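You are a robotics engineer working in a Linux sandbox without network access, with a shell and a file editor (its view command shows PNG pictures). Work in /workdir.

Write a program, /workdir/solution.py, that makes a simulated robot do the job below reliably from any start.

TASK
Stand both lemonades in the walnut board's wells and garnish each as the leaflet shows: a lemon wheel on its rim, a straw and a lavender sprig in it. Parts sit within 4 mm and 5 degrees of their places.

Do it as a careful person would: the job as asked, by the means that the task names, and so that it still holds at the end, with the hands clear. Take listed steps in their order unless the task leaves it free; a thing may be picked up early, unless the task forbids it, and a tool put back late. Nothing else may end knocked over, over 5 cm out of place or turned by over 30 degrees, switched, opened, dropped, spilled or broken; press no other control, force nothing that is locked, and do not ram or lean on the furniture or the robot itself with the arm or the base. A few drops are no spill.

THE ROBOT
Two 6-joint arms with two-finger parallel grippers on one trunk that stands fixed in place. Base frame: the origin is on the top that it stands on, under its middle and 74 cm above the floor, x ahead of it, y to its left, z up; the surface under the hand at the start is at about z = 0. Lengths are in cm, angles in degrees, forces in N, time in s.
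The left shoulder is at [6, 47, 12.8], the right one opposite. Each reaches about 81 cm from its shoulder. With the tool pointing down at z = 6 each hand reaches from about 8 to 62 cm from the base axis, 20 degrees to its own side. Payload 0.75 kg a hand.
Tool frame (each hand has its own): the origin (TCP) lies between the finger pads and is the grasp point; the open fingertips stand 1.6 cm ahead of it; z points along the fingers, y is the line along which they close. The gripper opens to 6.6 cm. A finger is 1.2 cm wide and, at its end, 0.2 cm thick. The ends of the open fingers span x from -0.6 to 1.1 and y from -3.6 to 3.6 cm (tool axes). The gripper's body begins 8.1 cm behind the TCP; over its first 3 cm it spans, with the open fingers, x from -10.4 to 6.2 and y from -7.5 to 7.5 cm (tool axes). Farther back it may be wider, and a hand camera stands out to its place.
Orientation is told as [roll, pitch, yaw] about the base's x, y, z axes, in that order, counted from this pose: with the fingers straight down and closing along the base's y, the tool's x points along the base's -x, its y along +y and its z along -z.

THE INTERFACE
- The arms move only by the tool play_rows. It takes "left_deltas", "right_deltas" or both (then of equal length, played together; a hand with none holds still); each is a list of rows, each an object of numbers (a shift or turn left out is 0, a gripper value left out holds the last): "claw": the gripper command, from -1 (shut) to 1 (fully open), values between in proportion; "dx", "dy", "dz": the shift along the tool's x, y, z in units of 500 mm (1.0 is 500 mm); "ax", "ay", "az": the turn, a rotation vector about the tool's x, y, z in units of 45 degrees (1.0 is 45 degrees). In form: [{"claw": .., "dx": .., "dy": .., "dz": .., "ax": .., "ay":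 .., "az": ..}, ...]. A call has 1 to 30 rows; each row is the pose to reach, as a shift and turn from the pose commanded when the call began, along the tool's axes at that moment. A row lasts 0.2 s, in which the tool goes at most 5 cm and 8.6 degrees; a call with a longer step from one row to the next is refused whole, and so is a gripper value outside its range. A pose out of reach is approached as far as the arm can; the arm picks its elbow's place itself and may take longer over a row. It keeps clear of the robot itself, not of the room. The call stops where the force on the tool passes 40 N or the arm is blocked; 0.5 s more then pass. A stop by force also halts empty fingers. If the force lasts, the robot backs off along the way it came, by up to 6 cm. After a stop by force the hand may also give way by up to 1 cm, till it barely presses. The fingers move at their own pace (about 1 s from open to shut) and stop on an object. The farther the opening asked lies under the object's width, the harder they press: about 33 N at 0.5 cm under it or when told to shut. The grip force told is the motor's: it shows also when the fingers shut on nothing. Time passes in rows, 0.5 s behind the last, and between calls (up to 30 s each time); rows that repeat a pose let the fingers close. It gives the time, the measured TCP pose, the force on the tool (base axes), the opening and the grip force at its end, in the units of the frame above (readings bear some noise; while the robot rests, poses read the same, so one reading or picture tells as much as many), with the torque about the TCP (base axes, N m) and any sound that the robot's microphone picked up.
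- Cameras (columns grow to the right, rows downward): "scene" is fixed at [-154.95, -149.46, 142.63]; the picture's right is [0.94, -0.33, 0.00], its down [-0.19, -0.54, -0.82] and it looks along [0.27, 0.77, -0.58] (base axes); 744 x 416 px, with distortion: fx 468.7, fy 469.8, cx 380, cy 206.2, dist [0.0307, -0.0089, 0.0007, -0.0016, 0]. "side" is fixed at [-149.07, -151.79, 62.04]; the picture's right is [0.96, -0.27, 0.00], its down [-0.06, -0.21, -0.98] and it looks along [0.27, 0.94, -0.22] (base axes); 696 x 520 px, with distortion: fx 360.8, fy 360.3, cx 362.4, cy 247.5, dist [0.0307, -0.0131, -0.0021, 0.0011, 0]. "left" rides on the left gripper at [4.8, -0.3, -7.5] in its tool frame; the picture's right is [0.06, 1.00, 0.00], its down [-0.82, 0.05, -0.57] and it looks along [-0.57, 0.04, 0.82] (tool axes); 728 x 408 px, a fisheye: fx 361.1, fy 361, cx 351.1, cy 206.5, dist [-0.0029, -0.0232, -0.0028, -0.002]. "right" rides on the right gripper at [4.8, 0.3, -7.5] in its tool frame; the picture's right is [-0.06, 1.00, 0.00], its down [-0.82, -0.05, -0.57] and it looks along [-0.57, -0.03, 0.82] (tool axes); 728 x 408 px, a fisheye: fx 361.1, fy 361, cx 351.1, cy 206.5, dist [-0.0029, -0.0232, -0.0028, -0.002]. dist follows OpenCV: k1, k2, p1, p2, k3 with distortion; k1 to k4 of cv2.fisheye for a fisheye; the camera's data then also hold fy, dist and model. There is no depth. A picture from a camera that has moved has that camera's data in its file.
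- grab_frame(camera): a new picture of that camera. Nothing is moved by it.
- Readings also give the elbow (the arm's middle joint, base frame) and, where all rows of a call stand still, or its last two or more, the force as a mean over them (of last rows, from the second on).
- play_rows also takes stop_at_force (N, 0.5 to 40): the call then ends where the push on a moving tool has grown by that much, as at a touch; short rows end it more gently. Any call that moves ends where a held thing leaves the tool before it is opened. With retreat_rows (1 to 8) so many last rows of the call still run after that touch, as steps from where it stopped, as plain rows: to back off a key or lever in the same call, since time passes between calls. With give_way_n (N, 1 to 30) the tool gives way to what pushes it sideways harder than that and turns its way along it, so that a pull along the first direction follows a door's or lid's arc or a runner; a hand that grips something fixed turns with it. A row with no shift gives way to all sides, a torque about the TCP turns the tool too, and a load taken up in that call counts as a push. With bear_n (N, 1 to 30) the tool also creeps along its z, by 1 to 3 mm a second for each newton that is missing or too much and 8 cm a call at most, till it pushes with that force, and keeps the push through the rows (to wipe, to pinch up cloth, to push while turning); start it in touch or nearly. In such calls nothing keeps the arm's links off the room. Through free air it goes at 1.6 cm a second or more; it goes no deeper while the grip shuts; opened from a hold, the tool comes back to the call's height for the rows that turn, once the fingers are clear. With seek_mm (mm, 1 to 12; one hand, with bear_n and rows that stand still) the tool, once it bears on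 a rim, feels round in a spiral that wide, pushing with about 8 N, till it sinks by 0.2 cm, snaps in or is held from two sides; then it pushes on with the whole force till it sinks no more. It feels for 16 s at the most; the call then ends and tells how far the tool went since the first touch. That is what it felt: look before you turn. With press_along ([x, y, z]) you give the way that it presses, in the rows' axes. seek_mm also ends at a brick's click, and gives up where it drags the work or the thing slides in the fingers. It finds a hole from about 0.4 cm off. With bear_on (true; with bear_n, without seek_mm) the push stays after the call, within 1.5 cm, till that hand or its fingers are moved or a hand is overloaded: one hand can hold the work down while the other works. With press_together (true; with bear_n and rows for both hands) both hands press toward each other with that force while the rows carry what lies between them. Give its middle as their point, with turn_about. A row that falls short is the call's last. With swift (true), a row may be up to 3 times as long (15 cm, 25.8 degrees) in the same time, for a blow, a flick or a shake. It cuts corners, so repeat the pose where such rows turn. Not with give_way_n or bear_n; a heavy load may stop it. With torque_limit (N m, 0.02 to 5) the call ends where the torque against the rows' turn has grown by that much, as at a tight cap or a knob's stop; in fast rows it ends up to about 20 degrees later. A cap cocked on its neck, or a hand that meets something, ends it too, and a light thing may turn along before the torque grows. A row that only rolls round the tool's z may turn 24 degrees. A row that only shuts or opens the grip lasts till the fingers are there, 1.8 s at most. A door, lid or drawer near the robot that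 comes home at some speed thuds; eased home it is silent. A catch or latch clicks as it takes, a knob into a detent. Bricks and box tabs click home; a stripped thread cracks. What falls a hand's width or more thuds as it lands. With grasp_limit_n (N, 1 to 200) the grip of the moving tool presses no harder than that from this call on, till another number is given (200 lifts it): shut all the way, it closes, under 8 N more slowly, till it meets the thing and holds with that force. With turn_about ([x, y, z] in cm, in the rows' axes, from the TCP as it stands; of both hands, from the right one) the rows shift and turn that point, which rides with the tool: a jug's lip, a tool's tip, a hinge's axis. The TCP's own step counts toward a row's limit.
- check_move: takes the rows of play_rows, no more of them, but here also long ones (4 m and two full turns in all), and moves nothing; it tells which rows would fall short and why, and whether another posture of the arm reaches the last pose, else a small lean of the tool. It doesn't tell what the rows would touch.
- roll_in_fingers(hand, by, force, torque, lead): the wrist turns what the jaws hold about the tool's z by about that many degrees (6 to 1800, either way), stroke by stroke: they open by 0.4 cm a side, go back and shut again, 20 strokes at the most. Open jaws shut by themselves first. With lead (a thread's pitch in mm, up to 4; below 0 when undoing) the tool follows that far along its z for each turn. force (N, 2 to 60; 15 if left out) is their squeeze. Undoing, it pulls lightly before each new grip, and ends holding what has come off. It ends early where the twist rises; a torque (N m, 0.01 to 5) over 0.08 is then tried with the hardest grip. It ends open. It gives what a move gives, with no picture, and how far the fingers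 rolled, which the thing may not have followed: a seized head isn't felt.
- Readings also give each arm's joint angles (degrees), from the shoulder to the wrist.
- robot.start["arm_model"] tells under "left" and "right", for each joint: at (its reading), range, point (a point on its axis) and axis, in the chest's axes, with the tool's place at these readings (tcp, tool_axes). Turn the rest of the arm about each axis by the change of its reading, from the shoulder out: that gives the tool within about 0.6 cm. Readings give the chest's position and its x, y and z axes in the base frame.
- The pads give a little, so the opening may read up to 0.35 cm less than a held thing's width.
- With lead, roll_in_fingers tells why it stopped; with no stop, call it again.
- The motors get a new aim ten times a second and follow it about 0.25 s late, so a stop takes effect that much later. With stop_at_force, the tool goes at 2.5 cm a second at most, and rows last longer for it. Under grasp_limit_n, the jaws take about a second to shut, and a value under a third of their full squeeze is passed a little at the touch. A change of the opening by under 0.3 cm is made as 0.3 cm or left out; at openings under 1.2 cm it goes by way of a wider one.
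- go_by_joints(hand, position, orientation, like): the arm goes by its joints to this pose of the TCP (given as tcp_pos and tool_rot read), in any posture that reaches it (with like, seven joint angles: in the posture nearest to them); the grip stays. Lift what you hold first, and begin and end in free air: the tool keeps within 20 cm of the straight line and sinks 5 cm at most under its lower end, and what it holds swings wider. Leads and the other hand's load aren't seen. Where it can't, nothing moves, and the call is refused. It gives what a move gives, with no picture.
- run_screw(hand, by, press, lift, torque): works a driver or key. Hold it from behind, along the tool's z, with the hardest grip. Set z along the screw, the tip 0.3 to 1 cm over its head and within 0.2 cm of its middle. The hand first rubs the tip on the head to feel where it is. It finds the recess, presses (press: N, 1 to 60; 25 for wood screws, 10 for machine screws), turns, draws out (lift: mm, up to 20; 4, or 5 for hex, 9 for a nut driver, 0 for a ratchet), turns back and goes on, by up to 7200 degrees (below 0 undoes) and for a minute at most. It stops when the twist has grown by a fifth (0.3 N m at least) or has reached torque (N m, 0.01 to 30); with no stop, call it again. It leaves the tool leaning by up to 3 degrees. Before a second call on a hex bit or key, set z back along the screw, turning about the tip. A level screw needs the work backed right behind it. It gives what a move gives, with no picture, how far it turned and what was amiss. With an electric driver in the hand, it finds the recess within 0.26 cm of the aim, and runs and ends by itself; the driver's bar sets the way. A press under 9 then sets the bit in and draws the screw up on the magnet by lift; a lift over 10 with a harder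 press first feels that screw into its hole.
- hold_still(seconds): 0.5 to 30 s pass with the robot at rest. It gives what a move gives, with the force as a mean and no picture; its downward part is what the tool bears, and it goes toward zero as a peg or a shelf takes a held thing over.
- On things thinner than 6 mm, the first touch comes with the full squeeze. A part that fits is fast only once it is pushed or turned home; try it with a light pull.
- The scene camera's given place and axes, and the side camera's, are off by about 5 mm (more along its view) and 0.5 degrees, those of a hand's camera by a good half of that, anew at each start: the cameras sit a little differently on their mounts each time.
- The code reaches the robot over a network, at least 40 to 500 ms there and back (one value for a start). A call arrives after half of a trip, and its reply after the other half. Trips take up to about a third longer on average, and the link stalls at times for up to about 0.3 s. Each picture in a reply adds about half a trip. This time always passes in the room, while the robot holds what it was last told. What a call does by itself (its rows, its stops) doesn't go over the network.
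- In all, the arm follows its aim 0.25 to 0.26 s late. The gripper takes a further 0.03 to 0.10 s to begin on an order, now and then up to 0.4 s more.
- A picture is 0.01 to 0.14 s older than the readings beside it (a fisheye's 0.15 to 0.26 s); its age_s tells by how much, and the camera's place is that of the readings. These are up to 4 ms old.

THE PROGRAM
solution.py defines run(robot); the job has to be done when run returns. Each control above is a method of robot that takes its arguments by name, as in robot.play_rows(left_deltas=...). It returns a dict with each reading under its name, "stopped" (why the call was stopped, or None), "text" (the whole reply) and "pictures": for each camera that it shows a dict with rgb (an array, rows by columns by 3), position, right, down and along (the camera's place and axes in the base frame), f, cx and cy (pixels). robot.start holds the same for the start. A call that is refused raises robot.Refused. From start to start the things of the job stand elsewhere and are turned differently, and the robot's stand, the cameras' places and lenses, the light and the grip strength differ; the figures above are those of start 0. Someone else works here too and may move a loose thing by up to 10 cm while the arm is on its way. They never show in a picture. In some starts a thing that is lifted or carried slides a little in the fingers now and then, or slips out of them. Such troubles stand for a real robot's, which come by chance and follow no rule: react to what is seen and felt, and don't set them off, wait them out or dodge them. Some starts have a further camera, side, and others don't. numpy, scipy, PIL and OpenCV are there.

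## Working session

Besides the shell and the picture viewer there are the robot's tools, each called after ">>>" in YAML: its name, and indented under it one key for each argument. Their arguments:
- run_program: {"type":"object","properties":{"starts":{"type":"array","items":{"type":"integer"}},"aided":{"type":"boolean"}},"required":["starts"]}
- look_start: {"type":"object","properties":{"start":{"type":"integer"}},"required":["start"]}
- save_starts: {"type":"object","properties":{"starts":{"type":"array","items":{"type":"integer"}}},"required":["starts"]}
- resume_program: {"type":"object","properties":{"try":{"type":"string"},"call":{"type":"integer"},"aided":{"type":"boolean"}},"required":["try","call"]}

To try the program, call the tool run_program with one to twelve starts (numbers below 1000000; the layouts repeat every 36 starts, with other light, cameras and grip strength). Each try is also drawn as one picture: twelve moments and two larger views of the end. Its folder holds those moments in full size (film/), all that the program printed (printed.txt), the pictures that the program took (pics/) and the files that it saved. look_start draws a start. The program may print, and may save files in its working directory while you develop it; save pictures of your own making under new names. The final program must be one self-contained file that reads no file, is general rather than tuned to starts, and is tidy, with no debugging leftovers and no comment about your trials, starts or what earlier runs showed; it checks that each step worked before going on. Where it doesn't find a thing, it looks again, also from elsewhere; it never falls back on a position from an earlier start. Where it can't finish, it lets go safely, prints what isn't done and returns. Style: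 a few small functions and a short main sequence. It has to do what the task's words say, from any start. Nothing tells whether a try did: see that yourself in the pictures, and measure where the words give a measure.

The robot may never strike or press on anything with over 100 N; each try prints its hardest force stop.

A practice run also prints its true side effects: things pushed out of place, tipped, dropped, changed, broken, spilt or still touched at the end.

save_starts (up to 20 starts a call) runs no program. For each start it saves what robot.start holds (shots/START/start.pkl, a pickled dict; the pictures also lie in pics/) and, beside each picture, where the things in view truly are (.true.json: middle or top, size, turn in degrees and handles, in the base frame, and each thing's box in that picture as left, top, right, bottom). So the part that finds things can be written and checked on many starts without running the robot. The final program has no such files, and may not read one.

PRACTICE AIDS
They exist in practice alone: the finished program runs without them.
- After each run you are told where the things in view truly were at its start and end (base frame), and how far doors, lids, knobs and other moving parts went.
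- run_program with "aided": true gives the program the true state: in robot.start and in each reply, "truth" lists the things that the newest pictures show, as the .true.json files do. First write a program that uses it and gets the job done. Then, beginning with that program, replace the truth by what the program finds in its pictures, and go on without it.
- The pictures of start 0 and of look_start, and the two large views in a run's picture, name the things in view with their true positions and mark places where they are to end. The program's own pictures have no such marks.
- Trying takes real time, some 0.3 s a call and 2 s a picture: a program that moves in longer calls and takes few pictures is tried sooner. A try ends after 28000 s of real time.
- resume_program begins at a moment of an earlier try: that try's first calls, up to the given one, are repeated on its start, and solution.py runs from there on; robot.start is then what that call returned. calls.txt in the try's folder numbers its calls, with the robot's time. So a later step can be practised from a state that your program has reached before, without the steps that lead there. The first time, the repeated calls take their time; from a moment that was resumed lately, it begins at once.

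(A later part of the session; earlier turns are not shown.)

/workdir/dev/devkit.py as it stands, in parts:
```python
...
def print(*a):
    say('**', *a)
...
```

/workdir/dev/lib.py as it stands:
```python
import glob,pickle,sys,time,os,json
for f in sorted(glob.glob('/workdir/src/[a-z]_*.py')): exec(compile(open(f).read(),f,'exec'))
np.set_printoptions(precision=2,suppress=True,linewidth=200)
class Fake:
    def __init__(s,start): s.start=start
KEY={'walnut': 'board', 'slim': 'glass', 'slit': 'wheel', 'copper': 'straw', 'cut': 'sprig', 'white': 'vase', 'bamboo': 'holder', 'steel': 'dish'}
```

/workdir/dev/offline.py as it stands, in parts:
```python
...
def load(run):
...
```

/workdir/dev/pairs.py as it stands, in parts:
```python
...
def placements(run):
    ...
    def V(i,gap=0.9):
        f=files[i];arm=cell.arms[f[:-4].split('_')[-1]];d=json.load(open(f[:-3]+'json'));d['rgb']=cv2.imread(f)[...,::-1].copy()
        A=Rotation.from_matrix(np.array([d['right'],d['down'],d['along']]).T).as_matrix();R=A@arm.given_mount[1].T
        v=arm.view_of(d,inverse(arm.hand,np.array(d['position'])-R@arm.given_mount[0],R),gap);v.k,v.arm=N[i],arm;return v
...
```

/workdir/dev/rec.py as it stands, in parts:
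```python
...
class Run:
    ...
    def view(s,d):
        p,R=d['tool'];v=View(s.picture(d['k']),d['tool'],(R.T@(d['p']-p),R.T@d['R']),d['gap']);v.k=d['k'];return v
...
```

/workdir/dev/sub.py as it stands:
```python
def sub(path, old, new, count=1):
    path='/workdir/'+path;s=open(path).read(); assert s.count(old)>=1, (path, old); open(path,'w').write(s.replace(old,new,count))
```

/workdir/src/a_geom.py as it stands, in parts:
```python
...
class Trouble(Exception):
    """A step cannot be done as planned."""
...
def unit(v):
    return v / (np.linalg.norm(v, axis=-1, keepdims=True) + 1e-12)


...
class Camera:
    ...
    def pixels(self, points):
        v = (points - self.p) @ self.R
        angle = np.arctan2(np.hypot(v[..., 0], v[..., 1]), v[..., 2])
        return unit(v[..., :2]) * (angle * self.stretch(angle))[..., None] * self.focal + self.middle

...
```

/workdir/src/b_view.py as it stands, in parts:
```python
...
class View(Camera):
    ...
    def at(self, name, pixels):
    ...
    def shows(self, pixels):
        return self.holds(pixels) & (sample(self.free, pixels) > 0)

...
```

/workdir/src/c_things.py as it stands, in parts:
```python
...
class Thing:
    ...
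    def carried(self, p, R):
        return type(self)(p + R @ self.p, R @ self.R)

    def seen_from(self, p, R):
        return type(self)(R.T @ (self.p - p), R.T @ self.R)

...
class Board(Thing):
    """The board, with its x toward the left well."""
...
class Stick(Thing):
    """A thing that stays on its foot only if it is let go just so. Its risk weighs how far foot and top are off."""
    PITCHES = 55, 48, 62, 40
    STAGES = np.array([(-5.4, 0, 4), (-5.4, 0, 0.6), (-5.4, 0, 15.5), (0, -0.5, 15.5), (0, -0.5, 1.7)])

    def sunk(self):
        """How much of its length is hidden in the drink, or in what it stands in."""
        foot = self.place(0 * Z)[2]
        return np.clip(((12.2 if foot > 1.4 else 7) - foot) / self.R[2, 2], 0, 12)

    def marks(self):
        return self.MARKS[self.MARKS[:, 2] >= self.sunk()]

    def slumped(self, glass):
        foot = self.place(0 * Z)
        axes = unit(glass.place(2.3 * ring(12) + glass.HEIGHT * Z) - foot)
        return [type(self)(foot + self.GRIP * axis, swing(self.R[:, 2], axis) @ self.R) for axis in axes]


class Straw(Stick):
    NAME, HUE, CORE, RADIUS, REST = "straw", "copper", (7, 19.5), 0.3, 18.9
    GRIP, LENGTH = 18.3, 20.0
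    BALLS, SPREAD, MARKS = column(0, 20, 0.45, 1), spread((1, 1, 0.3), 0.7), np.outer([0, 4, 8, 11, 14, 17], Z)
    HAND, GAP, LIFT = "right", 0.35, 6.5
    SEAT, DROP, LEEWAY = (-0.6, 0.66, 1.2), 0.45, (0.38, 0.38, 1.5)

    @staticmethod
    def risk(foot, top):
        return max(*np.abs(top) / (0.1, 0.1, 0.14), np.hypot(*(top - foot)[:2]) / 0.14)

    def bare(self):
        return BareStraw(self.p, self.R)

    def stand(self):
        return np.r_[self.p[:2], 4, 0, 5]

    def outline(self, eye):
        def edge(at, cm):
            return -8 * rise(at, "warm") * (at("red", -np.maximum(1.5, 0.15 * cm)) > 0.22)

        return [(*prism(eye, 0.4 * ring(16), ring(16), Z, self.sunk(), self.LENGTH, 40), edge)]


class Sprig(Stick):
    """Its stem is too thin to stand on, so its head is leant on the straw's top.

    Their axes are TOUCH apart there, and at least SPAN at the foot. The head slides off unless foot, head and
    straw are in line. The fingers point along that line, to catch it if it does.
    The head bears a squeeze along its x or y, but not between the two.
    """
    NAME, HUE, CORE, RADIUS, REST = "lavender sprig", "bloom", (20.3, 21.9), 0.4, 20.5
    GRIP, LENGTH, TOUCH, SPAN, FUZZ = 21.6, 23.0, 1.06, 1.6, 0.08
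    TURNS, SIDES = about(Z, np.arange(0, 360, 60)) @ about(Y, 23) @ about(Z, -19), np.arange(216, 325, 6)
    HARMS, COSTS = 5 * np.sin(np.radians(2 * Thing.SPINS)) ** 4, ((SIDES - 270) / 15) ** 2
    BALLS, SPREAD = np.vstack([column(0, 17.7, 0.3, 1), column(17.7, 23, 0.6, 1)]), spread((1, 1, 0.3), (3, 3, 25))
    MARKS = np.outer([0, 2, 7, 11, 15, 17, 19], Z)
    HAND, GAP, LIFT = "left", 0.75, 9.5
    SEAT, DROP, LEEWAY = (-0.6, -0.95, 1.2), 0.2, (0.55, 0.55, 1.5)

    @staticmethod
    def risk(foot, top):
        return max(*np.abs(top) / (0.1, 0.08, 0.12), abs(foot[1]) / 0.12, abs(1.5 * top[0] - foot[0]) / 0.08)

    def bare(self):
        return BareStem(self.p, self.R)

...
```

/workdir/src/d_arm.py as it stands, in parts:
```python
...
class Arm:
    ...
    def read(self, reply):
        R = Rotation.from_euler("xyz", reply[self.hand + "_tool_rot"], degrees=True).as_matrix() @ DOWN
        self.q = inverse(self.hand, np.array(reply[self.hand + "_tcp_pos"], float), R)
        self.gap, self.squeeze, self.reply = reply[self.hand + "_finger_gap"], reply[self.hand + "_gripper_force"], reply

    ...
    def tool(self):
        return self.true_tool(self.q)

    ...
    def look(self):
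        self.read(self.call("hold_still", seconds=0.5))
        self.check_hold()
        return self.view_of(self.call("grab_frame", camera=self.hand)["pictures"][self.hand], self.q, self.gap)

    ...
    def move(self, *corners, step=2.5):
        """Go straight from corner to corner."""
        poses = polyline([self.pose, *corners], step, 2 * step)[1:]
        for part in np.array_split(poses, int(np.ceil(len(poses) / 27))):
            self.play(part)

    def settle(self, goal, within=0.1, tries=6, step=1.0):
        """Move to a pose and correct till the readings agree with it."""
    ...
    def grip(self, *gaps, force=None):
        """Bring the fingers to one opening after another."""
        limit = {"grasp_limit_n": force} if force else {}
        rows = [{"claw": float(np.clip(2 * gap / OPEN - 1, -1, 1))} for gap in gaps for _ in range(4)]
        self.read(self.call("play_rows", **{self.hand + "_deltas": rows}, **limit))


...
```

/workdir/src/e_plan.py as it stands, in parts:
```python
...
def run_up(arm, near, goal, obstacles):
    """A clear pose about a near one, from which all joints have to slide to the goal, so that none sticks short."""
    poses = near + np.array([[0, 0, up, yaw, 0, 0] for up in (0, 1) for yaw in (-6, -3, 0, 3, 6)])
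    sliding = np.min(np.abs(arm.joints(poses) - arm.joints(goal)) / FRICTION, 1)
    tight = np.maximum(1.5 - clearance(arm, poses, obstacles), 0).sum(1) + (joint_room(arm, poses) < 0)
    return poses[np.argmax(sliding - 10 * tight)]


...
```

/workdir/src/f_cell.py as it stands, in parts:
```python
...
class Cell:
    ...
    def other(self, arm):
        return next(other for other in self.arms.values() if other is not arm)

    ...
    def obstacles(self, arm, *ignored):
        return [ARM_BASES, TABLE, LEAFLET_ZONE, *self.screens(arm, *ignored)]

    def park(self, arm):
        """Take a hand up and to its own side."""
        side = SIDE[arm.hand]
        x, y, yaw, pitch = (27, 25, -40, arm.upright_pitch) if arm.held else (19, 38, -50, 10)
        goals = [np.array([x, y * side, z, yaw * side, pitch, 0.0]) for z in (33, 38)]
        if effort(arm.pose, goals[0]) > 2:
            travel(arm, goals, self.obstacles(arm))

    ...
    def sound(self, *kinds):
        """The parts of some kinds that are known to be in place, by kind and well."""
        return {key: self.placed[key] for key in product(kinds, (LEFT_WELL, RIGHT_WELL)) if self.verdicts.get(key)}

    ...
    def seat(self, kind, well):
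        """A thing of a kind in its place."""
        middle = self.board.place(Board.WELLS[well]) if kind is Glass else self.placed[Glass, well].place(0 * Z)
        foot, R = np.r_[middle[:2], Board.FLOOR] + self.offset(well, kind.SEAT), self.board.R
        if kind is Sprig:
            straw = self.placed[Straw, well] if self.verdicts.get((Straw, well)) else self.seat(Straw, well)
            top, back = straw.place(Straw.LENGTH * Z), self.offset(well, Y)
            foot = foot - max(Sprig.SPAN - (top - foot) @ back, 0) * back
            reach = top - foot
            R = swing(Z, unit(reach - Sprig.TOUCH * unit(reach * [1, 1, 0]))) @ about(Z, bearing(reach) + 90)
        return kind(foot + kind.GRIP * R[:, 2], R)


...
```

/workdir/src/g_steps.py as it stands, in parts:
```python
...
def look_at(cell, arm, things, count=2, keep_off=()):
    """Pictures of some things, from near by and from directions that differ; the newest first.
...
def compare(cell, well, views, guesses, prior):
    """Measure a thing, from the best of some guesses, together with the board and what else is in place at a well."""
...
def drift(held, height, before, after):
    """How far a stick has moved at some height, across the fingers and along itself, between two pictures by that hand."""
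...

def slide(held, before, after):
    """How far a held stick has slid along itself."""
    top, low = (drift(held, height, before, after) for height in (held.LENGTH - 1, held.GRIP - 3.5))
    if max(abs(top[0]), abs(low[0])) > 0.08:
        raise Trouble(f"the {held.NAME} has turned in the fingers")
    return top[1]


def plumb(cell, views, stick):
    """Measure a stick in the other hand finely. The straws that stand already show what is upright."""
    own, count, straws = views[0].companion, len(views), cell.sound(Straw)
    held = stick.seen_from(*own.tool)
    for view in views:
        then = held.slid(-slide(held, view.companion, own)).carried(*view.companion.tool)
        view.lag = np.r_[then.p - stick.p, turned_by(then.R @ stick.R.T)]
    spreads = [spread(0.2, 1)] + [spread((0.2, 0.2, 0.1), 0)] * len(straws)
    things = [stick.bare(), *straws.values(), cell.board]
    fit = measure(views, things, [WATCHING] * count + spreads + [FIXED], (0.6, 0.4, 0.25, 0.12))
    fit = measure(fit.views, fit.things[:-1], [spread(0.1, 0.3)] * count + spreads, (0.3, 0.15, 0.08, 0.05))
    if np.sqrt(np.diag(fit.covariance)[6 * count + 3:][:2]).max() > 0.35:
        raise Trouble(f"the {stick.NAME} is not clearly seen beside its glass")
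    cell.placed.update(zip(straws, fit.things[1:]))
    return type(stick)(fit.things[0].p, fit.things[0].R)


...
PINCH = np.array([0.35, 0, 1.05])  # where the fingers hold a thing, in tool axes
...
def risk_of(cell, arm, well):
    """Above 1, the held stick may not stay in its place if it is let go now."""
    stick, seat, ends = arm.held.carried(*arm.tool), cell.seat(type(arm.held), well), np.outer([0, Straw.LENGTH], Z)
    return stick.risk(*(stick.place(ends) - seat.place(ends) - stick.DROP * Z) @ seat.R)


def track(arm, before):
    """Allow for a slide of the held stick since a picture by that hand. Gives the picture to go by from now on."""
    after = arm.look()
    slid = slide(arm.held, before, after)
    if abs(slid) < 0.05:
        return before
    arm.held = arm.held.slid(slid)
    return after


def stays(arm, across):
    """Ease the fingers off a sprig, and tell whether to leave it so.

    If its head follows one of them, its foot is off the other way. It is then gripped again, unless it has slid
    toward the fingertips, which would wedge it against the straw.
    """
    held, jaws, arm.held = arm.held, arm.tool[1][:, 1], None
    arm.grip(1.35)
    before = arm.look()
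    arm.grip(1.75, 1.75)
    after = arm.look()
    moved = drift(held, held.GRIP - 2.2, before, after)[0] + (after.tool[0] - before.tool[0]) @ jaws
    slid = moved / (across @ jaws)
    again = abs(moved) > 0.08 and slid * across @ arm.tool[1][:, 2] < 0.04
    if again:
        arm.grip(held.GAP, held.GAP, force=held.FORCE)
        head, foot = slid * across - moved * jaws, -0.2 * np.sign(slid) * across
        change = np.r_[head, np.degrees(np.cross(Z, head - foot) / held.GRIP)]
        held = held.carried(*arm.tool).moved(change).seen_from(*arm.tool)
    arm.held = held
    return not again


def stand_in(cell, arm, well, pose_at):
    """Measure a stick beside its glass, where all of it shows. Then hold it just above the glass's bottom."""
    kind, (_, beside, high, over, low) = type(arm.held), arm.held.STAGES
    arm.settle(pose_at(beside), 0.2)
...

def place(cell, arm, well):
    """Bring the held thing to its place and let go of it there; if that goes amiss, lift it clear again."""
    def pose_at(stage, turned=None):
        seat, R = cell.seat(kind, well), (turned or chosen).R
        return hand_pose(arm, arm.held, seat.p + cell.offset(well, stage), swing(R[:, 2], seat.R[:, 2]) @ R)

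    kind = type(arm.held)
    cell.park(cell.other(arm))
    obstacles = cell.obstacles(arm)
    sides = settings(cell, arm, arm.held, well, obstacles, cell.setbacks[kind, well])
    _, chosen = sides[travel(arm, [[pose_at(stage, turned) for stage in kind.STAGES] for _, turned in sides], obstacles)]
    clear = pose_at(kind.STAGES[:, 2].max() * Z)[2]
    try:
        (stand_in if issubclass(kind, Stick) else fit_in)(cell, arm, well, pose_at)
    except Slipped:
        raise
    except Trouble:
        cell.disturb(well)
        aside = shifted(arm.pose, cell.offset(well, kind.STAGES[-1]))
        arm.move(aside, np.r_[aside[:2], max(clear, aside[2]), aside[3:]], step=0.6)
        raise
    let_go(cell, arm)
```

View /tmp/v.png

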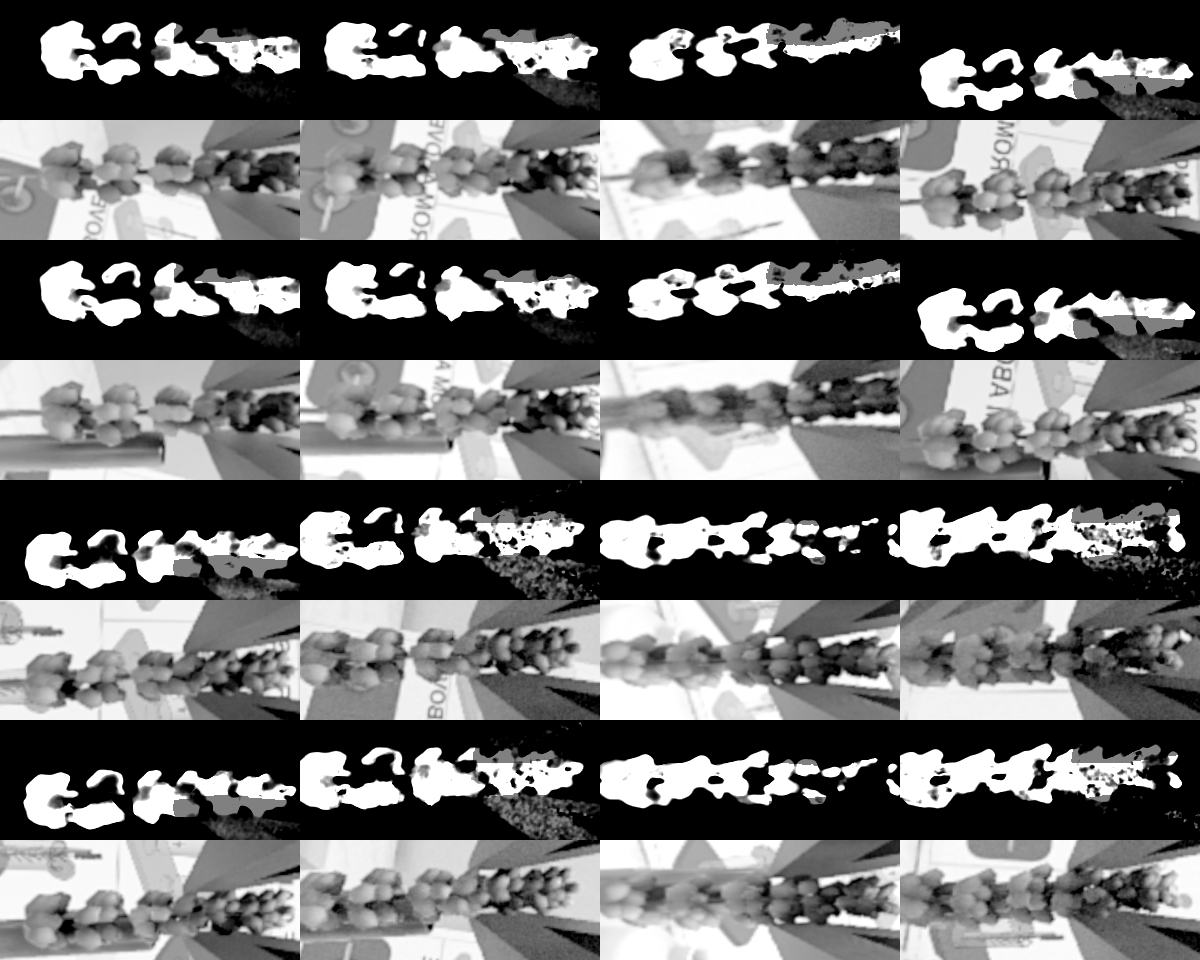

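```bash
cd /workdir && cat dev/tol.py; python3 dev/tol.py < dev/r93.txt; python3 - <<'E'
import json
d=json.load(open('/workdir/shots/68/pics/000_left.true.json'));print(str(d)[:1500])
E
```

```text
"""usage: tol.py < lines 'start: bx by byaw | glass x y, wheel x y yaw, straw x y, sprig x y z | (same for other well)'"""
import sys, numpy as np
for line in sys.stdin:
    if not line.strip(): continue
    name, rest = line.split(':'); b, *wells = [np.array(p.replace(',', ' ').split(), float) for p in rest.split('|')]
    a = np.radians(b[2]); ax = np.array([np.cos(a), np.sin(a)]); out = []
    for w in wells:
        g = w[:2]; o = ax * np.sign((g - b[:2]) @ ax); back = np.array([-ax[1], ax[0]]); back *= np.sign(back[0]); c = b[:2] + 6 * o
        d = lambda p, u, v, base: np.linalg.norm(p - base - u * o - v * back)
        out.append('gl %.2f wh %.2f/%.2f %+d st %.2f/%.2f sp %.2f/%.2f z%.1f' % (d(g, 0, 0, c), d(w[2:4], 2.8, 0, g), d(w[2:4], 2.8, 0, c), (w[4] - b[2] + 90) % 180 - 90,
            d(w[5:7], -.6, .7, g), d(w[5:7], -.6, .7, c), d(w[7:9], -.6, -.7, g), d(w[7:9], -.6, -.7, c), w[9]))
    print(name, ' || '.join(out))
37 gl 0.10 wh 0.10/0.14 +0 st 0.22/0.20 sp 0.22/0.28 z13.5 || gl 0.28 wh 0.10/0.22 +0 st 0.10/0.22 sp 0.10/0.36 z13.5
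41 gl 0.20 wh 0.19/0.18 +1 st 0.18/0.28 sp 0.10/0.26 z13.5 || gl 0.06 wh 0.10/0.10 +1 st 0.30/0.35 sp 0.35/0.40 z13.5
43 gl 0.07 wh 0.08/0.14 -1 st 0.21/0.28 sp 0.15/0.14 z13.5 || gl 0.22 wh 0.04/0.17 +1 st 0.25/0.44 sp 0.13/0.33 z13.5
44 gl 0.23 wh 0.21/0.35 -2 st 0.14/0.09 sp 0.24/0.41 z13.5 || gl 0.14 wh 0.10/0.11 -1 st 0.07/0.20 sp 0.08/0.20 z13.5
51 gl 0.09 wh 0.09/0.11 +0 st 0.11/0.13 sp 0.21/0.12 z13.5 || gl 0.25 wh 0.26/0.48 -5 st 0.21/0.19 sp 0.24/0.38 z13.5
55 gl 0.18 wh 0.18/0.32 +0 st 0.18/0.07 sp 0.21/0.21 z13.5 || gl 0.24 wh 0.16/0.16 +0 st 0.17/0.06 sp 0.31/0.31 z13.5
56 gl 0.19 wh 0.09/0.28 +1 st 0.28/0.22 sp 0.06/0.14 z13.5 || gl 0.14 wh 0.13/0.03 -1 st 0.29/0.26 sp 0.25/0.33 z13.5
62 gl 0.28 wh 0.02/0.30 +0 st 0.27/0.22 sp 0.29/0.12 z13.5 || gl 0.14 wh 0.25/0.12 +1 st 0.12/0.17 sp 0.17/0.03 z13.5
66 gl 0.15 wh 0.15/0.28 +2 st 0.28/0.35 sp 0.35/0.41 z13.5 || gl 0.16 wh 0.15/0.12 +0 st 0.17/0.10 sp 0.14/0.19 z13.5
67 gl 0.06 wh 0.16/0.18 +1 st 0.21/0.18 sp 0.17/0.14 z13.5 || gl 0.06 wh 0.06/0.04 +1 st 0.11/0.06 sp 0.04/0.09 z13.5
68 gl 0.18 wh 0.07/0.25 +0 st 0.20/0.04 sp 0.43/0.25 z13.5 || gl 0.15 wh 0.07/0.19 +0 st 0.07/0.11 sp 0.26/0.18 z13.5
70 gl 0.11 wh 0.10/0.14 +0 st 0.03/0.09 sp 0.18/0.20 z13.5 || gl 0.01 wh 0.10/0.09 +1 st 0.08/0.09 sp 0.36/0.37 z13.5
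{'time_s': 0.0, 'things': [{'name': 'walnut serving board', 'centre': [16.8, 0.1, 0.9], 'size': [25.0, 12.0, 1.7], 'yaw': -108.0, 'tilt': 0, 'foot_top_z': [0.0, 1.7], 'box': [39, -181, 385, 31]}, {'name': 'slim lemonade glass', 'centre': [8.6, 24.7, 7.5], 'size': [5.8, 5.8, 15.0], 'yaw': -104.0, 'tilt': 0, 'foot_top_z': [0.0, 15.0], 'box': [477, -165, 544, -132]}, {'name': 'slit lemon wheel', 'centre': [4.1, -23.8, 3.2], 'size': [5.0, 0.7, 4.9], 'yaw': 27.0, 'tilt': 0, 'foot_top_z': [0.8, 5.7]}, {'name': 'copper straw', 'centre': [23.2, -19.1, 10.6], 'size': [0.8, 0.8, 20.0], 'yaw': -55.0, 'tilt': 0, 'foot_top_z': [0.6, 20.6], 'box': [-7, -32, 57, 35]}, {'name': 'cut lavender sprig', 'centre': [30.6, 19.3, 11.2], 'size': [1.2, 1.2, 23.0], 'yaw': -86.0, 'tilt': 23, 'foot_top_z': [0.3, 22.0], 'box': [419, 1, 518, 143]}, {'name': 'slim lemonade glass', 'centre': [15.0, 34.8, 7.5], 'size': [5.8, 5.8, 15.0], 'yaw': -80.0, 'tilt': 0, 'foot_top_z': [0.0, 15.0], 'box': [533, -148, 696, 1]}, {'name': 'slit lemon wheel', 'centre': [6.7, -28.8, 3.2], 'size': [5.0, 0.7, 4.9], 'yaw': 27.0, 'tilt': 0, 'foot_top_z': [0.8, 5.7]}, {'name': 'copper straw', 'centre': [26.4, -23.7, 10.6], 'size': [0.8, 0.8, 20.0], 'yaw': -55.0, 'tilt': 0, 'foot_top_z': [0.6, 20.6], 'box': [-16, 19, 29, 64]}, {'name': 'cut lavender sprig', 'centre': [23.8, 25.0, 11.2], 'size': [1.2, 1.2, 23.0], 'yaw': -102.0, 'tilt': 23, 'foot_top_z': [0.3, 22.1], 'box': [520, -98, 655, 18]}, {'name': 'leaflet', 'centre': [47.6, 
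```

View /workdir/runs/093_start68/film.png

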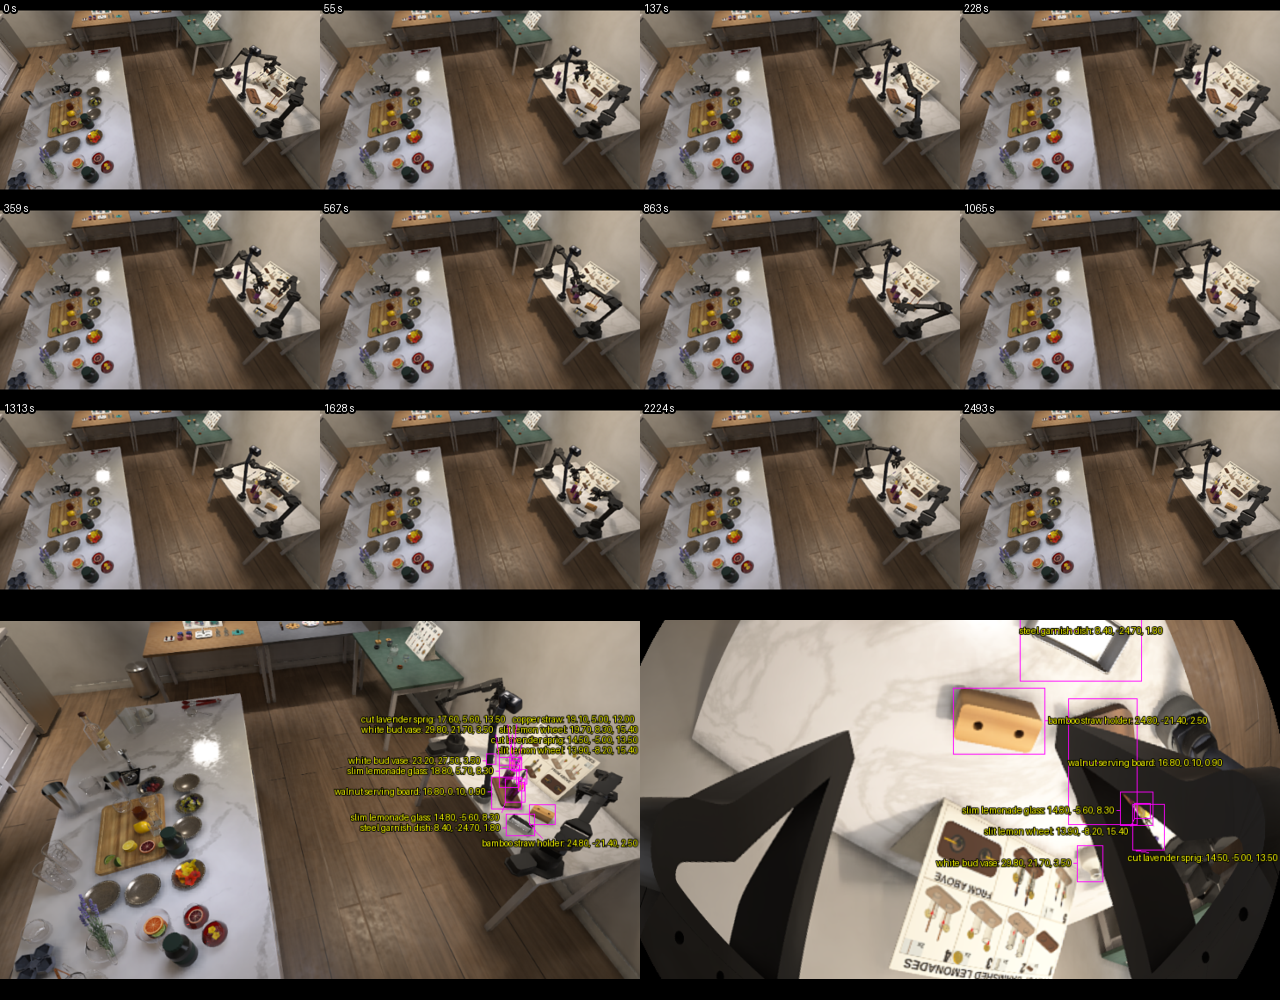

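```bash
cd /workdir && f=runs/045_start19/out.txt; awk '/ADVANCE Glass/{c++} c>=2 && c<=3' $f | cut -c1-170 | head -24; cat > /tmp/t6.py <<'E'
exec(open('/workdir/dev/lib.py').read())
def T_(d): return globals()[d[0]](d[1],d[2])
A=[]
for f in sorted(glob.glob('/workdir/runs/04[35]*/rec.pkl'))+sorted(glob.glob('/workdir/runs/030*/rec.pkl')):
    d=pickle.load(open(f,'rb'));P=d['pics'];rec=d['rec'];board=T_(d['ready']['board'])
    for i,r in enumerate(rec):
        if r['tag']!='release' or r['thing'][0]!='Glass' or rec[i-1]['tag']!='compare': continue
        g=rec[i-1]['gauge'];t=T_(r['thing']);W=board.place(Board.WELLS);w=W[np.argmin(np.linalg.norm(W-t.place(0*Z),axis=1))]
        if np.linalg.norm((w-t.p)[:2])>1: continue
        def get(ks):
            for k in ks:
                for x in P[k]['truth'] or []:
                    c=g[1]@x['centre']+g[2]
                    if 'glass' in x['name'] and np.linalg.norm((c-w)[:2])<1: return c
        a,z=get(range(r['k'],r['k']-4,-1)),get(range(r['k']+1,min(r['k']+5,len(P))))
        prev=T_(rec[i-1]['things'][0]);ins=[x for x in rec[i+1:i+3] if x['tag']=='compare']
        if a is None or z is None or not ins: continue
        m=T_(ins[0]['out'][0]);fw=unit(r['tool'][1][:,2]*[1,1,0]);M=np.array([fw,np.cross(Z,fw)])
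        A.append(np.r_[M@(prev.place(0*Z)-w),M@(t.place(0*Z)-w),M@(t.place(7.5*Z)-a),M@(z-a),M@(z-w),M@(m.place(7.5*Z)-w),M@(m.place(7.5*Z)-z)])
A=np.array(A);print(len(A));print('prior foot | measured foot | mid err | release shift | true final | inspected | inspect err');print(A.mean(0));print(A.std(0))
for j in (0,1): print('slope on prior',np.polyfit(A[:,j],A[:,8+j],1),np.corrcoef(A[:,j],A[:,8+j])[0,1],'on measured',np.polyfit(A[:,2+j],A[:,8+j],1),np.corrcoef(A[:,2+j],A[:,8+j])[0,1],'on inspected',np.polyfit(A[:,10+j],A[:,8+j],1),np.corrcoef(A[:,10+j],A[:,8+j])[0,1])
E
python3 /tmp/t6.py
```

```text
 141   303 p29  ADVANCE Glass 1 {}
 141   303 p29   PLACE
 144   309 p29     settle 1 [-0.07  0.05  0.01] [0.17 0.19 0.07] F [-1.1, 2.7, -4.5]
 157   332 p33    compare #4 Glass at [16.67 -4.51 12.83] tilt 0.39 | err [-0.    0.   -0.07] true tilt 0 | q 41:124/77:124/50:78 142:169/119:176/8:44 sd 0.08 0.30
 162   341 p33     settle 5 [-0.03  0.03  0.06] [0.18 0.03 0.14] F [-0.5, 1.4, -4.4]
 167   349 p33     settle 5 [ 0.04 -0.05 -0.07] [ 0.01 -0.09  0.09] F [-0.1, -0.7, -4.1]
 180   370 p37    compare #5 Glass at [16.88 -4.83  9.72] tilt 0.47 | err [ 0.01 -0.02  0.02] true tilt 1 | q 42:110/48:119/49:75 122:171/111:163/11:59 sd 0.05 0.25
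 183   376 p37     settle 3 [ 0.02  0.02 -0.03] [-0.13 -0.    0.05] F [0.6, -3.1, -3.9]
 186   381 p37     settle 3 [-0.09 -0.06  0.33] [-0.52 -0.12  0.04] F [-0.8, 1.0, -3.4]
 199   402 p41    compare #6 Glass at [16.88 -4.91  8.49] tilt 0.26 | err [ 0.11 -0.1   0.19] true tilt 1 | q 42:116/50:110/48:75 99:178/98:133/12:62 sd 0.06 0.28
 199   402 p41    in_place Glass 1 YES [-0.24 -0.03  0.19]
 199   402 p41    RELEASE Glass left lean [0.26 0.02] believed-true [ 0.11 -0.1   0.19] true z 8.3 tilt 1
 200   407 p41    grip 6.6 left [ 17.02  -4.89  13.59 -73.7   22.65  -0.46] F [-0.4, 0.5, -1.4] gap 6.38 N 0.1
 202   412 p41  ADVANCE Glass 1 {}
 202   412 p41   INSPECT
 216   436 p45    compare #8 Glass at [16.63 -4.89  8.43] tilt 0.27 | err [-0.14  0.03  0.13] true tilt 0 | q 59:124/48:124/55:124/76:94 106:177/99:136/136:176/15:54 sd 0
 216   436 p45    in_place Glass 1 YES [-0.28  0.08  0.09]
71
prior foot | measured foot | mid err | release shift | true final | inspected | inspect err
[ 0.02 -0.   -0.07  0.   -0.12  0.02 -0.03  0.01  0.06 -0.02  0.01 -0.01 -0.05  0.01]
[0.18 0.1  0.14 0.1  0.13 0.09 0.07 0.06 0.1  0.1  0.11 0.12 0.09 0.1 ]
slope on prior [0.15 0.06] 0.2670998452051008 on measured [0.17 0.08] 0.2337803093031365 on inspected [0.59 0.06] 0.6419209451854637
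slope on prior [ 0.47 -0.02] 0.4579009723731505 on measured [ 0.35 -0.02] 0.34890336609297856 on inspected [ 0.53 -0.01] 0.6038497723723921
```

```bash
cd /workdir && cat > /tmp/t7.py <<'E'
exec(open('/workdir/dev/lib.py').read())
def T_(d): return globals()[d[0]](d[1],d[2])
for kind,nom in (('Straw',(-.6,.66)),('Sprig',(-.6,-.63))):
  A=[]
  for f in sorted(glob.glob('/workdir/runs/04[35]*/rec.pkl'))+sorted(glob.glob('/workdir/runs/030*/rec.pkl')):
    d=pickle.load(open(f,'rb'));P=d['pics'];rec=d['rec'];board=T_(d['ready']['board'])
    for i,r in enumerate(rec):
        if r['tag']!='release' or r['thing'][0]!=kind or 'placed' not in r: continue
        g=[x for x in rec[:i] if x['tag']=='plumb'][-1]['gauge'];t=T_(r['thing']);W=board.place(Board.WELLS);well=int(np.argmin(np.linalg.norm(W-t.place(0*Z),axis=1)));w=W[well]
        if np.linalg.norm((w-t.p)[:2])>2: continue
        def get(ks,name):
            for k in ks:
                for x in P[k]['truth'] or []:
                    c=g[1]@x['centre']+g[2]
                    if name in x['name'] and np.linalg.norm((c-w)[:2])<3 : return c,x['tilt']
        ks=range(r['k']+1,min(r['k']+5,len(P)))
        a,z=get(ks,'glass'),get(ks,'copper' if kind=='Straw' else 'sprig')
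        if a is None or z is None or z[1]>(0 if kind=='Straw' else 5): continue
        M=np.array([board.R[:,0]*(1-2*well),-board.R[:,1]])
        A.append(np.r_[M@(T_(r['placed']['Glass',well]).place(0*Z)-w),M@(a[0]-w),M@(z[0]-w)-nom,well])
  A=np.array(A);print(kind,len(A),'believed glass | true glass | stick',A.mean(0),A.std(0),[A[A[:,6]==w].mean(0) for w in (0,1)])
  m,g,s=A[:,:2],A[:,2:4],A[:,4:6]
  for k in (1,.8,.6,.4,.2,0): print(k,'glass frame %.3f board frame %.3f'%((s-(1-k)*m-g).std(0).mean(),(s-(1-k)*m).std(0).mean()))
E
python3 /tmp/t7.py
```

```text
Straw 54 believed glass | true glass | stick [-0.05  0.03 -0.01  0.01 -0.02  0.06  0.48] [0.1  0.12 0.11 0.11 0.15 0.16 0.5 ] [array([-0.1 , -0.  , -0.07,  0.  , -0.02,  0.01,  0.  ]), array([ 0.  ,  0.06,  0.05,  0.03, -0.02,  0.12,  1.  ])]
1 glass frame 0.150 board frame 0.155
0.8 glass frame 0.146 board frame 0.142
0.6 glass frame 0.146 board frame 0.130
0.4 glass frame 0.150 board frame 0.122
0.2 glass frame 0.157 board frame 0.117
0 glass frame 0.166 board frame 0.116
Sprig 51 believed glass | true glass | stick [ 0.03 -0.01  0.    0.03  0.07  0.07  0.55] [0.1  0.1  0.1  0.1  0.14 0.18 0.5 ] [array([ 0.02, -0.03, -0.07,  0.03,  0.07, -0.01,  0.  ]), array([0.04, 0.01, 0.06, 0.04, 0.06, 0.13, 1.  ])]
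1 glass frame 0.152 board frame 0.158
0.8 glass frame 0.151 board frame 0.147
0.6 glass frame 0.152 board frame 0.137
0.4 glass frame 0.155 board frame 0.131
0.2 glass frame 0.161 board frame 0.127
0 glass frame 0.170 board frame 0.126
```

```bash
cd /workdir && python3 - <<'E'
import sys
sys.path.insert(0,'dev')
from sub import sub
g='src/g_steps.py'
sub(g,'''def slide(held, before, after):
    """How far a held stick has slid along itself."""
    top, low = (drift(held, height, before, after) for height in (held.LENGTH - 1, held.GRIP - 3.5))
    if max(abs(top[0]), abs(low[0])) > 0.08:
''','''def slide(held, before, after, sway):
    """How far a held stick has slid along itself. Below the fingers it may have drifted by a sway more than at its top."""
    top, low = (drift(held, height, before, after) for height in (held.LENGTH - 1, held.GRIP - 3.5))
    if max(abs(top[0]), abs(low[0])) > 0.08 or np.abs(low - top).max() > sway:
''')
sub(g,'def plumb(cell, views, stick):','def plumb(cell, views, stick, sway):')
sub(g,'slide(held, view.companion, own))','slide(held, view.companion, own, sway))')
sub(g,'''def track(arm, before):''','''def track(arm, before, sway):''')
sub(g,'slid = slide(arm.held, before, after)','slid = slide(arm.held, before, after, sway)')
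s=open(g).read();a=s.index('def stays(');b=s.index('def place(')
s=s[:a]+'''def reckon(arm, head, foot):
    """Take the held sprig's head and foot to be off by so much."""
    change = np.r_[head, np.degrees(np.cross(Z, head - foot) / Sprig.GRIP)]
    arm.held = arm.held.carried(*arm.tool).moved(change).seen_from(*arm.tool)


def stays(arm, seat):
    """Ease the fingers off a sprig, and tell whether to leave it so.

    If its head follows one of them, its foot is off the other way. It is then gripped again, unless it has slid
    toward the fingertips, which would wedge it against the straw.
    """
    held, across, jaws, arm.held = arm.held, seat.R[:, 0], arm.tool[1][:, 1], None
    arm.grip(1.35)
    before = arm.look()
    arm.grip(1.75, 1.75)
    after = arm.look()
    moved = drift(held, held.GRIP - 2.2, before, after)[0] + (after.tool[0] - before.tool[0]) @ jaws
    slid, sunk = moved / (across @ jaws), (seat.p - held.carried(*arm.tool).p) * Z
    again = abs(moved) > 0.08 and slid * across @ arm.tool[1][:, 2] < 0.04
    if again:
        arm.grip(held.GAP, held.GAP, force=held.FORCE)
    arm.held = held
    if again:
        reckon(arm, sunk + slid * across - moved * jaws, sunk - 0.2 * np.sign(slid) * across)
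    return not again


def measure_held(cell, arm, well, sway):
    """Measure a stick beside its glass, where all of it shows. Gives a picture of how it then sits in the fingers."""
    neighbours = [thing for (_, at), thing in cell.sound(Glass, Straw).items() if at == well]
    views = look_at(cell, cell.other(arm), [arm.held.carried(*arm.tool).bare(), *neighbours], 6)
    stick = compare(cell, well, views + [views[0].companion], [arm.held.carried(*arm.tool)], arm.held.HELD)
    arm.held = plumb(cell, views, stick, sway).seen_from(*arm.tool)
    cell.park(cell.other(arm))
    return views[0].companion


def stand_in(cell, arm, well, pose_at):
    """Hold a stick just above its glass's bottom. A sprig is set to err toward the side where it can be caught."""
    kind, (_, beside, high, over, low) = type(arm.held), arm.held.STAGES
    sway = kind.SWAY * (1 + cell.setbacks[kind, well] / 5)
    arm.settle(pose_at(beside), 0.2)
    before, seat = measure_held(cell, arm, well, sway), cell.seat(kind, well)
    if kind is Sprig:
        wedging = seat.R[:, 0] * np.clip(4 * seat.R[:, 0] @ arm.tool[1][:, 2], -1, 1)
        reckon(arm, 0.06 * wedging, -0.11 * wedging)
    arm.move(pose_at(high), step=1.2)
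    arm.settle(pose_at(over), 0.15, tries=3)
    arm.settle(pose_at(low), 0.15, tries=2, step=0.6)
    for tries in range(40):
        goal = pose_at(kind.DROP * Z)
        arm.move(run_up(arm, pose_at(low), goal, cell.obstacles(arm)), goal, step=0.7)
        if risk_of(cell, arm, well) < 1 + tries / 40:
            before = track(arm, before, sway)
            if risk_of(cell, arm, well) < 1.4 + tries / 40:
                if kind is Straw or stays(arm, seat):
                    return
                before = arm.look()
    raise Trouble(f"the arm does not come to rest with the {kind.NAME} at its place")


'''+s[b:]
s=s.replace('''    again = abs(moved) > 0.08 and slid * across @ arm.tool[1][:, 2] < 0.04
    if again:
        arm.grip(held.GAP, held.GAP, force=held.FORCE)
    arm.held = held
    if again:
        reckon(arm, sunk + slid * across - moved * jaws, sunk - 0.2 * np.sign(slid) * across)
    return not again
''','''    arm.held = held
    if abs(moved) < 0.08 or slid * across @ arm.tool[1][:, 2] > 0.04:
        return True
    arm.grip(held.GAP, held.GAP, force=held.FORCE)
    reckon(arm, sunk + slid * across - moved * jaws, sunk - 0.2 * np.sign(slid) * across)
    return False
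''')
open(g,'w').write(s)
c='src/c_things.py'
sub(c,'''    GRIP, LENGTH = 18.3, 20.0
''','''    GRIP, LENGTH, SWAY = 18.3, 20.0, np.inf
''')
sub(c,'GRIP, LENGTH, TOUCH, SPAN, FUZZ = 21.6, 23.0, 1.06, 1.6, 0.08','GRIP, LENGTH, SWAY, TOUCH, SPAN, FUZZ = 21.6, 23.0, 0.033, 1.06, 1.7, 0.08')
sub(c,'(-0.6, 0.66, 1.2), 0.45','(-0.62, 0.64, 1.2), 0.45')
sub(c,'(-0.6, -0.95, 1.2), 0.2','(-0.68, -1.1, 1.2), 0.2')
sub(c,'''    """A thing that stays on its foot only if it is let go just so. Its risk weighs how far foot and top are off."""
''','''    """A thing that stays on its foot only if it is let go just so. Its risk weighs how far foot and top are off.

    If it has enough pattern to show a SWAY in the fingers, it is measured anew after one.
    """
''')
sub('src/f_cell.py','''        """A thing of a kind in its place."""
        middle = self.board.place(Board.WELLS[well]) if kind is Glass else self.placed[Glass, well].place(0 * Z)
''','''        """A thing of a kind in its place. A stick is to suit both the well and the glass, which has some play in it."""
        middle = self.board.place(Board.WELLS[well])
        if kind is not Glass:
            middle += (self.placed[Glass, well].place(0 * Z) - middle) * (1 if kind is Wheel else 0.5)
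''')
E
cat > /tmp/t8.py <<'E'
import sys;args=sys.argv[1:];sys.argv=sys.argv[:1]
exec(open('/workdir/dev/pairs.py').read())
for d in sorted(glob.glob(f'/workdir/runs/{args[0]}')):
    run=d.split('/')[-1];V,N,out=placements(run)
    for a,rest in out:
        A,B=V(a),V(rest[0])
        R=B.tool[1];fw=unit(R[:,2]*[1,1,0]);held=Sprig(PINCH,R.T@np.array([fw,np.cross(Z,fw),Z]).T)
        pts=held.place(np.outer(np.linspace(18.5,22,12),Z));bl=A.at('bloom',A.pixels(A.tool[0]+pts@A.tool[1].T)).mean()
        if bl<0.08 or N[a]<700: continue
        g=lambda P,Q:np.rint(100*np.r_[drift(held,22,P,Q)[1],drift(held,18.1,P,Q)-drift(held,22,P,Q)]).astype(int)
        print(run[9:],A.arm.hand[0],N[a],'still',*[g(V(a-2*j),A) for j in range(1,6)],'carry',g(A,B))
E
python3 /tmp/t8.py '093*'; python3 /tmp/t8.py '085*'
```

```text
37 l 907 still [0 0 0] [ 0 -1  0] [0 0 0] [0 0 0] [-1 -1  1] carry [0 1 0]
37 l 1013 still [0 0 0] [0 1 0] [0 1 0] [0 1 0] [ 0  0 -1] carry [0 0 1]
37 r 1173 still [ 0 -1  0] [-1  1  1] [0 0 0] [ 0  0 -1] [-1  1  0] carry [-1  1 -1]
41 l 823 still [0 0 0] [0 1 0] [0 0 0] [-1  0  3] [0 0 0] carry [ 0  1 -2]
41 l 930 still [0 0 0] [ 0  0 -1] [ 0  1 -1] [0 1 0] [ 0  1 -2] carry [-2  1  0]
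43 l 966 still [0 0 0] [0 0 1] [0 0 0] [0 0 0] [0 0 0] carry [-2  2 -5]
43 r 1112 still [0 0 0] [0 1 0] [-1  0  1] [0 0 0] [-1  0  1] carry [-1 -1 -1]
43 l 1217 still [ 0  0 -1] [ 0 -1 -1] [-3 -1  1] [-1 -1 -2] [-2  0 -5] carry [-1  2 -1]
44 l 855 still [0 0 0] [0 0 0] [0 0 0] [0 0 0] [0 0 0] carry [-1  0  0]
44 l 978 still [0 0 0] [0 0 0] [0 0 0] [0 0 0] [0 0 0] carry [-1  0 -1]
51 l 863 still [0 0 0] [0 0 0] [0 0 0] [-1  0  1] [0 0 0] carry [ 0  1 -2]
51 l 1109 still [ 0  0 -1] [ 0  0 -1] [-1  0  1] [-1 -1  2] [-1  0  1] carry [0 1 0]
55 l 807 still [0 0 0] [ 1  0 -1] [ 1  0 -1] [0 0 0] [ 1  0 -1] carry [-1 -1  2]
55 l 1061 still [0 0 0] [0 0 0] [-1  0  2] [-1  0  1] [-1  0  1] carry [-1  0  1]
55 r 1227 still [0 0 1] [-1  0  2] [0 0 1] [-2  1  3] [-1  1  3] carry [-1 -1  3]
56 l 840 still [-1  1  1] [0 0 0] [-1  1  1] [-1  0  1] [-1  0  1] carry [-1  1  0]
56 l 950 still [0 0 1] [ 0  0 -1] [ 0  0 -1] [ 0 -1  1] [ 0  0 -1] carry [ 0  1 -3]
56 l 1098 still [-1  0  1] [-2  0  3] [-1  0  3] [-2  0  4] [-3  0  5] carry [0 1 0]
62 l 948 still [0 0 0] [0 0 0] [0 0 0] [0 0 0] [0 0 0] carry [-1  0  0]
62 l 1054 still [0 0 0] [0 0 0] [0 1 0] [0 1 0] [0 0 0] carry [0 1 0]
66 l 955 still [0 0 0] [0 0 0] [0 0 0] [0 1 0] [0 0 0] carry [-1  0  0]
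66 l 1066 still [0 0 0] [0 0 0] [0 0 0] [0 0 0] [0 0 0] carry [-13   0   0]
67 l 842 still [0 0 0] [0 0 0] [0 0 0] [ 0 -1  0] [0 0 0] carry [1 0 0]
67 l 951 still [0 0 0] [0 0 0] [0 0 0] [-3  2  3] [0 0 0] carry [-2  3 -2]
67 r 1096 still [0 0 0] [0 0 0] [0 0 0] [0 0 0] [0 0 0] carry [-1  0 -1]
68 l 838 still [ 0  0 -1] [ 0  0 -1] [-2  1  1] [-1 -1  1] [-1  1 -1] carry [-10   2   6]
68 l 1207 still [ 0  0 -1] [-1  0  1] [0 0 0] [-1  0  1] [ 0  0 -1] carry [-13   6  -8]
70 l 845 still [0 0 0] [0 0 0] [-2  0  2] [0 0 1] [0 1 0] carry [-2 -1  0]
70 r 1118 still [0 0 0] [0 0 0] [-1 -1  2] [0 0 0] [0 0 0] carry [1 0 0]
38 l 887 still [ 0  0 -1] [0 0 0] [0 0 0] [ 0 -1  0] [ 0  0 -1] carry [-14   1  -3]
38 l 998 still [ 0  1 -1] [ 0 -1 -2] [ 0 -1 -2] [-1  1 -1] [ 0 -1 -3] carry [-19   0  -8]
47 l 861 still [0 0 0] [-1  0  1] [0 0 0] [-1  0  2] [0 0 0] carry [-2  0 -2]
47 l 965 still [0 0 0] [-1  1  1] [-1  2  4] [-1  0  0] [-1  0 -1] carry [-2  0  0]
57 l 837 still [0 0 0] [0 0 0] [0 0 0] [0 0 0] [ 0  0 -1] carry [-1  1 -2]
57 l 948 still [0 0 0] [0 0 1] [0 0 1] [-1  0  3] [0 0 0] carry [ 0 -1  1]
59 r 1020 still [0 0 0] [ 0  0 -1] [ 0  0 -1] [-1  0  0] [-1  0  0] carry [-2  0  0]
59 l 1124 still [-1  0  2] [-2  1  3] [ 0  0 -1] [-1  0  2] [ 0  0 -2] carry [ 0  0 -2]
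60 l 813 still [0 0 0] [0 0 0] [-1 -1  1] [-1  0  1] [0 0 0] carry [-1  1 -1]
60 l 916 still [0 0 3] [ 0  0 -1] [ 0 -1  1] [ 0  0 -2] [-1  0 -1] carry [ 0  1 -1]
61 l 1022 still [0 0 0] [ 0  0 -1] [0 0 0] [-1  1  1] [0 0 0] carry [-1  0 -1]
61 r 1163 still [0 0 0] [0 0 0] [0 0 0] [0 1 0] [ 0  0 -1] carry [-1 -1  0]
61 l 1270 still [0 0 0] [0 0 0] [0 0 0] [-1  0  1] [ 0  0 -1] carry [ 0  0 -2]
63 l 716 still [ 1 -1  0] [ 1 -1 -2] [0 0 0] [ 0 -1 -1] [ 1 -1 -1] carry [-11   1  -2]
64 l 999 still [0 0 1] [-3  1  4] [0 0 0] [-2  2  3] [ 0 -1  1] carry [-17   2   4]
65 l 830 still [ 0  0 -1] [-2  0 -1] [-3  1 -4] [-7  1 -8] [-10   0  -8] carry [-1  1  0]
65 r 1103 still [ 0  1 -1] [0 1 0] [0 0 0] [0 0 0] [ 0  0 -1] carry [ 0 -1  1]
69 l 1018 still [0 0 0] [-1  0  1] [-1 -1  1] [0 0 0] [ 0  1 -1] carry [ 0  0 -2]
69 l 1124 still [ 2 -1 -2] [ 2 -1 -2] [ 1  0 -1] [ 1  0 -1] [ 2 -1 -2] carry [-3  1  4]
71 l 852 still [0 0 0] [-1  0  2] [0 0 0] [-1  0  1] [0 0 0] carry [ 0  0 -1]
71 l 954 still [0 0 0] [-1  0  1] [-2  0  4] [-1  1  2] [-2  0  2] carry [ 0  1 -1]
```

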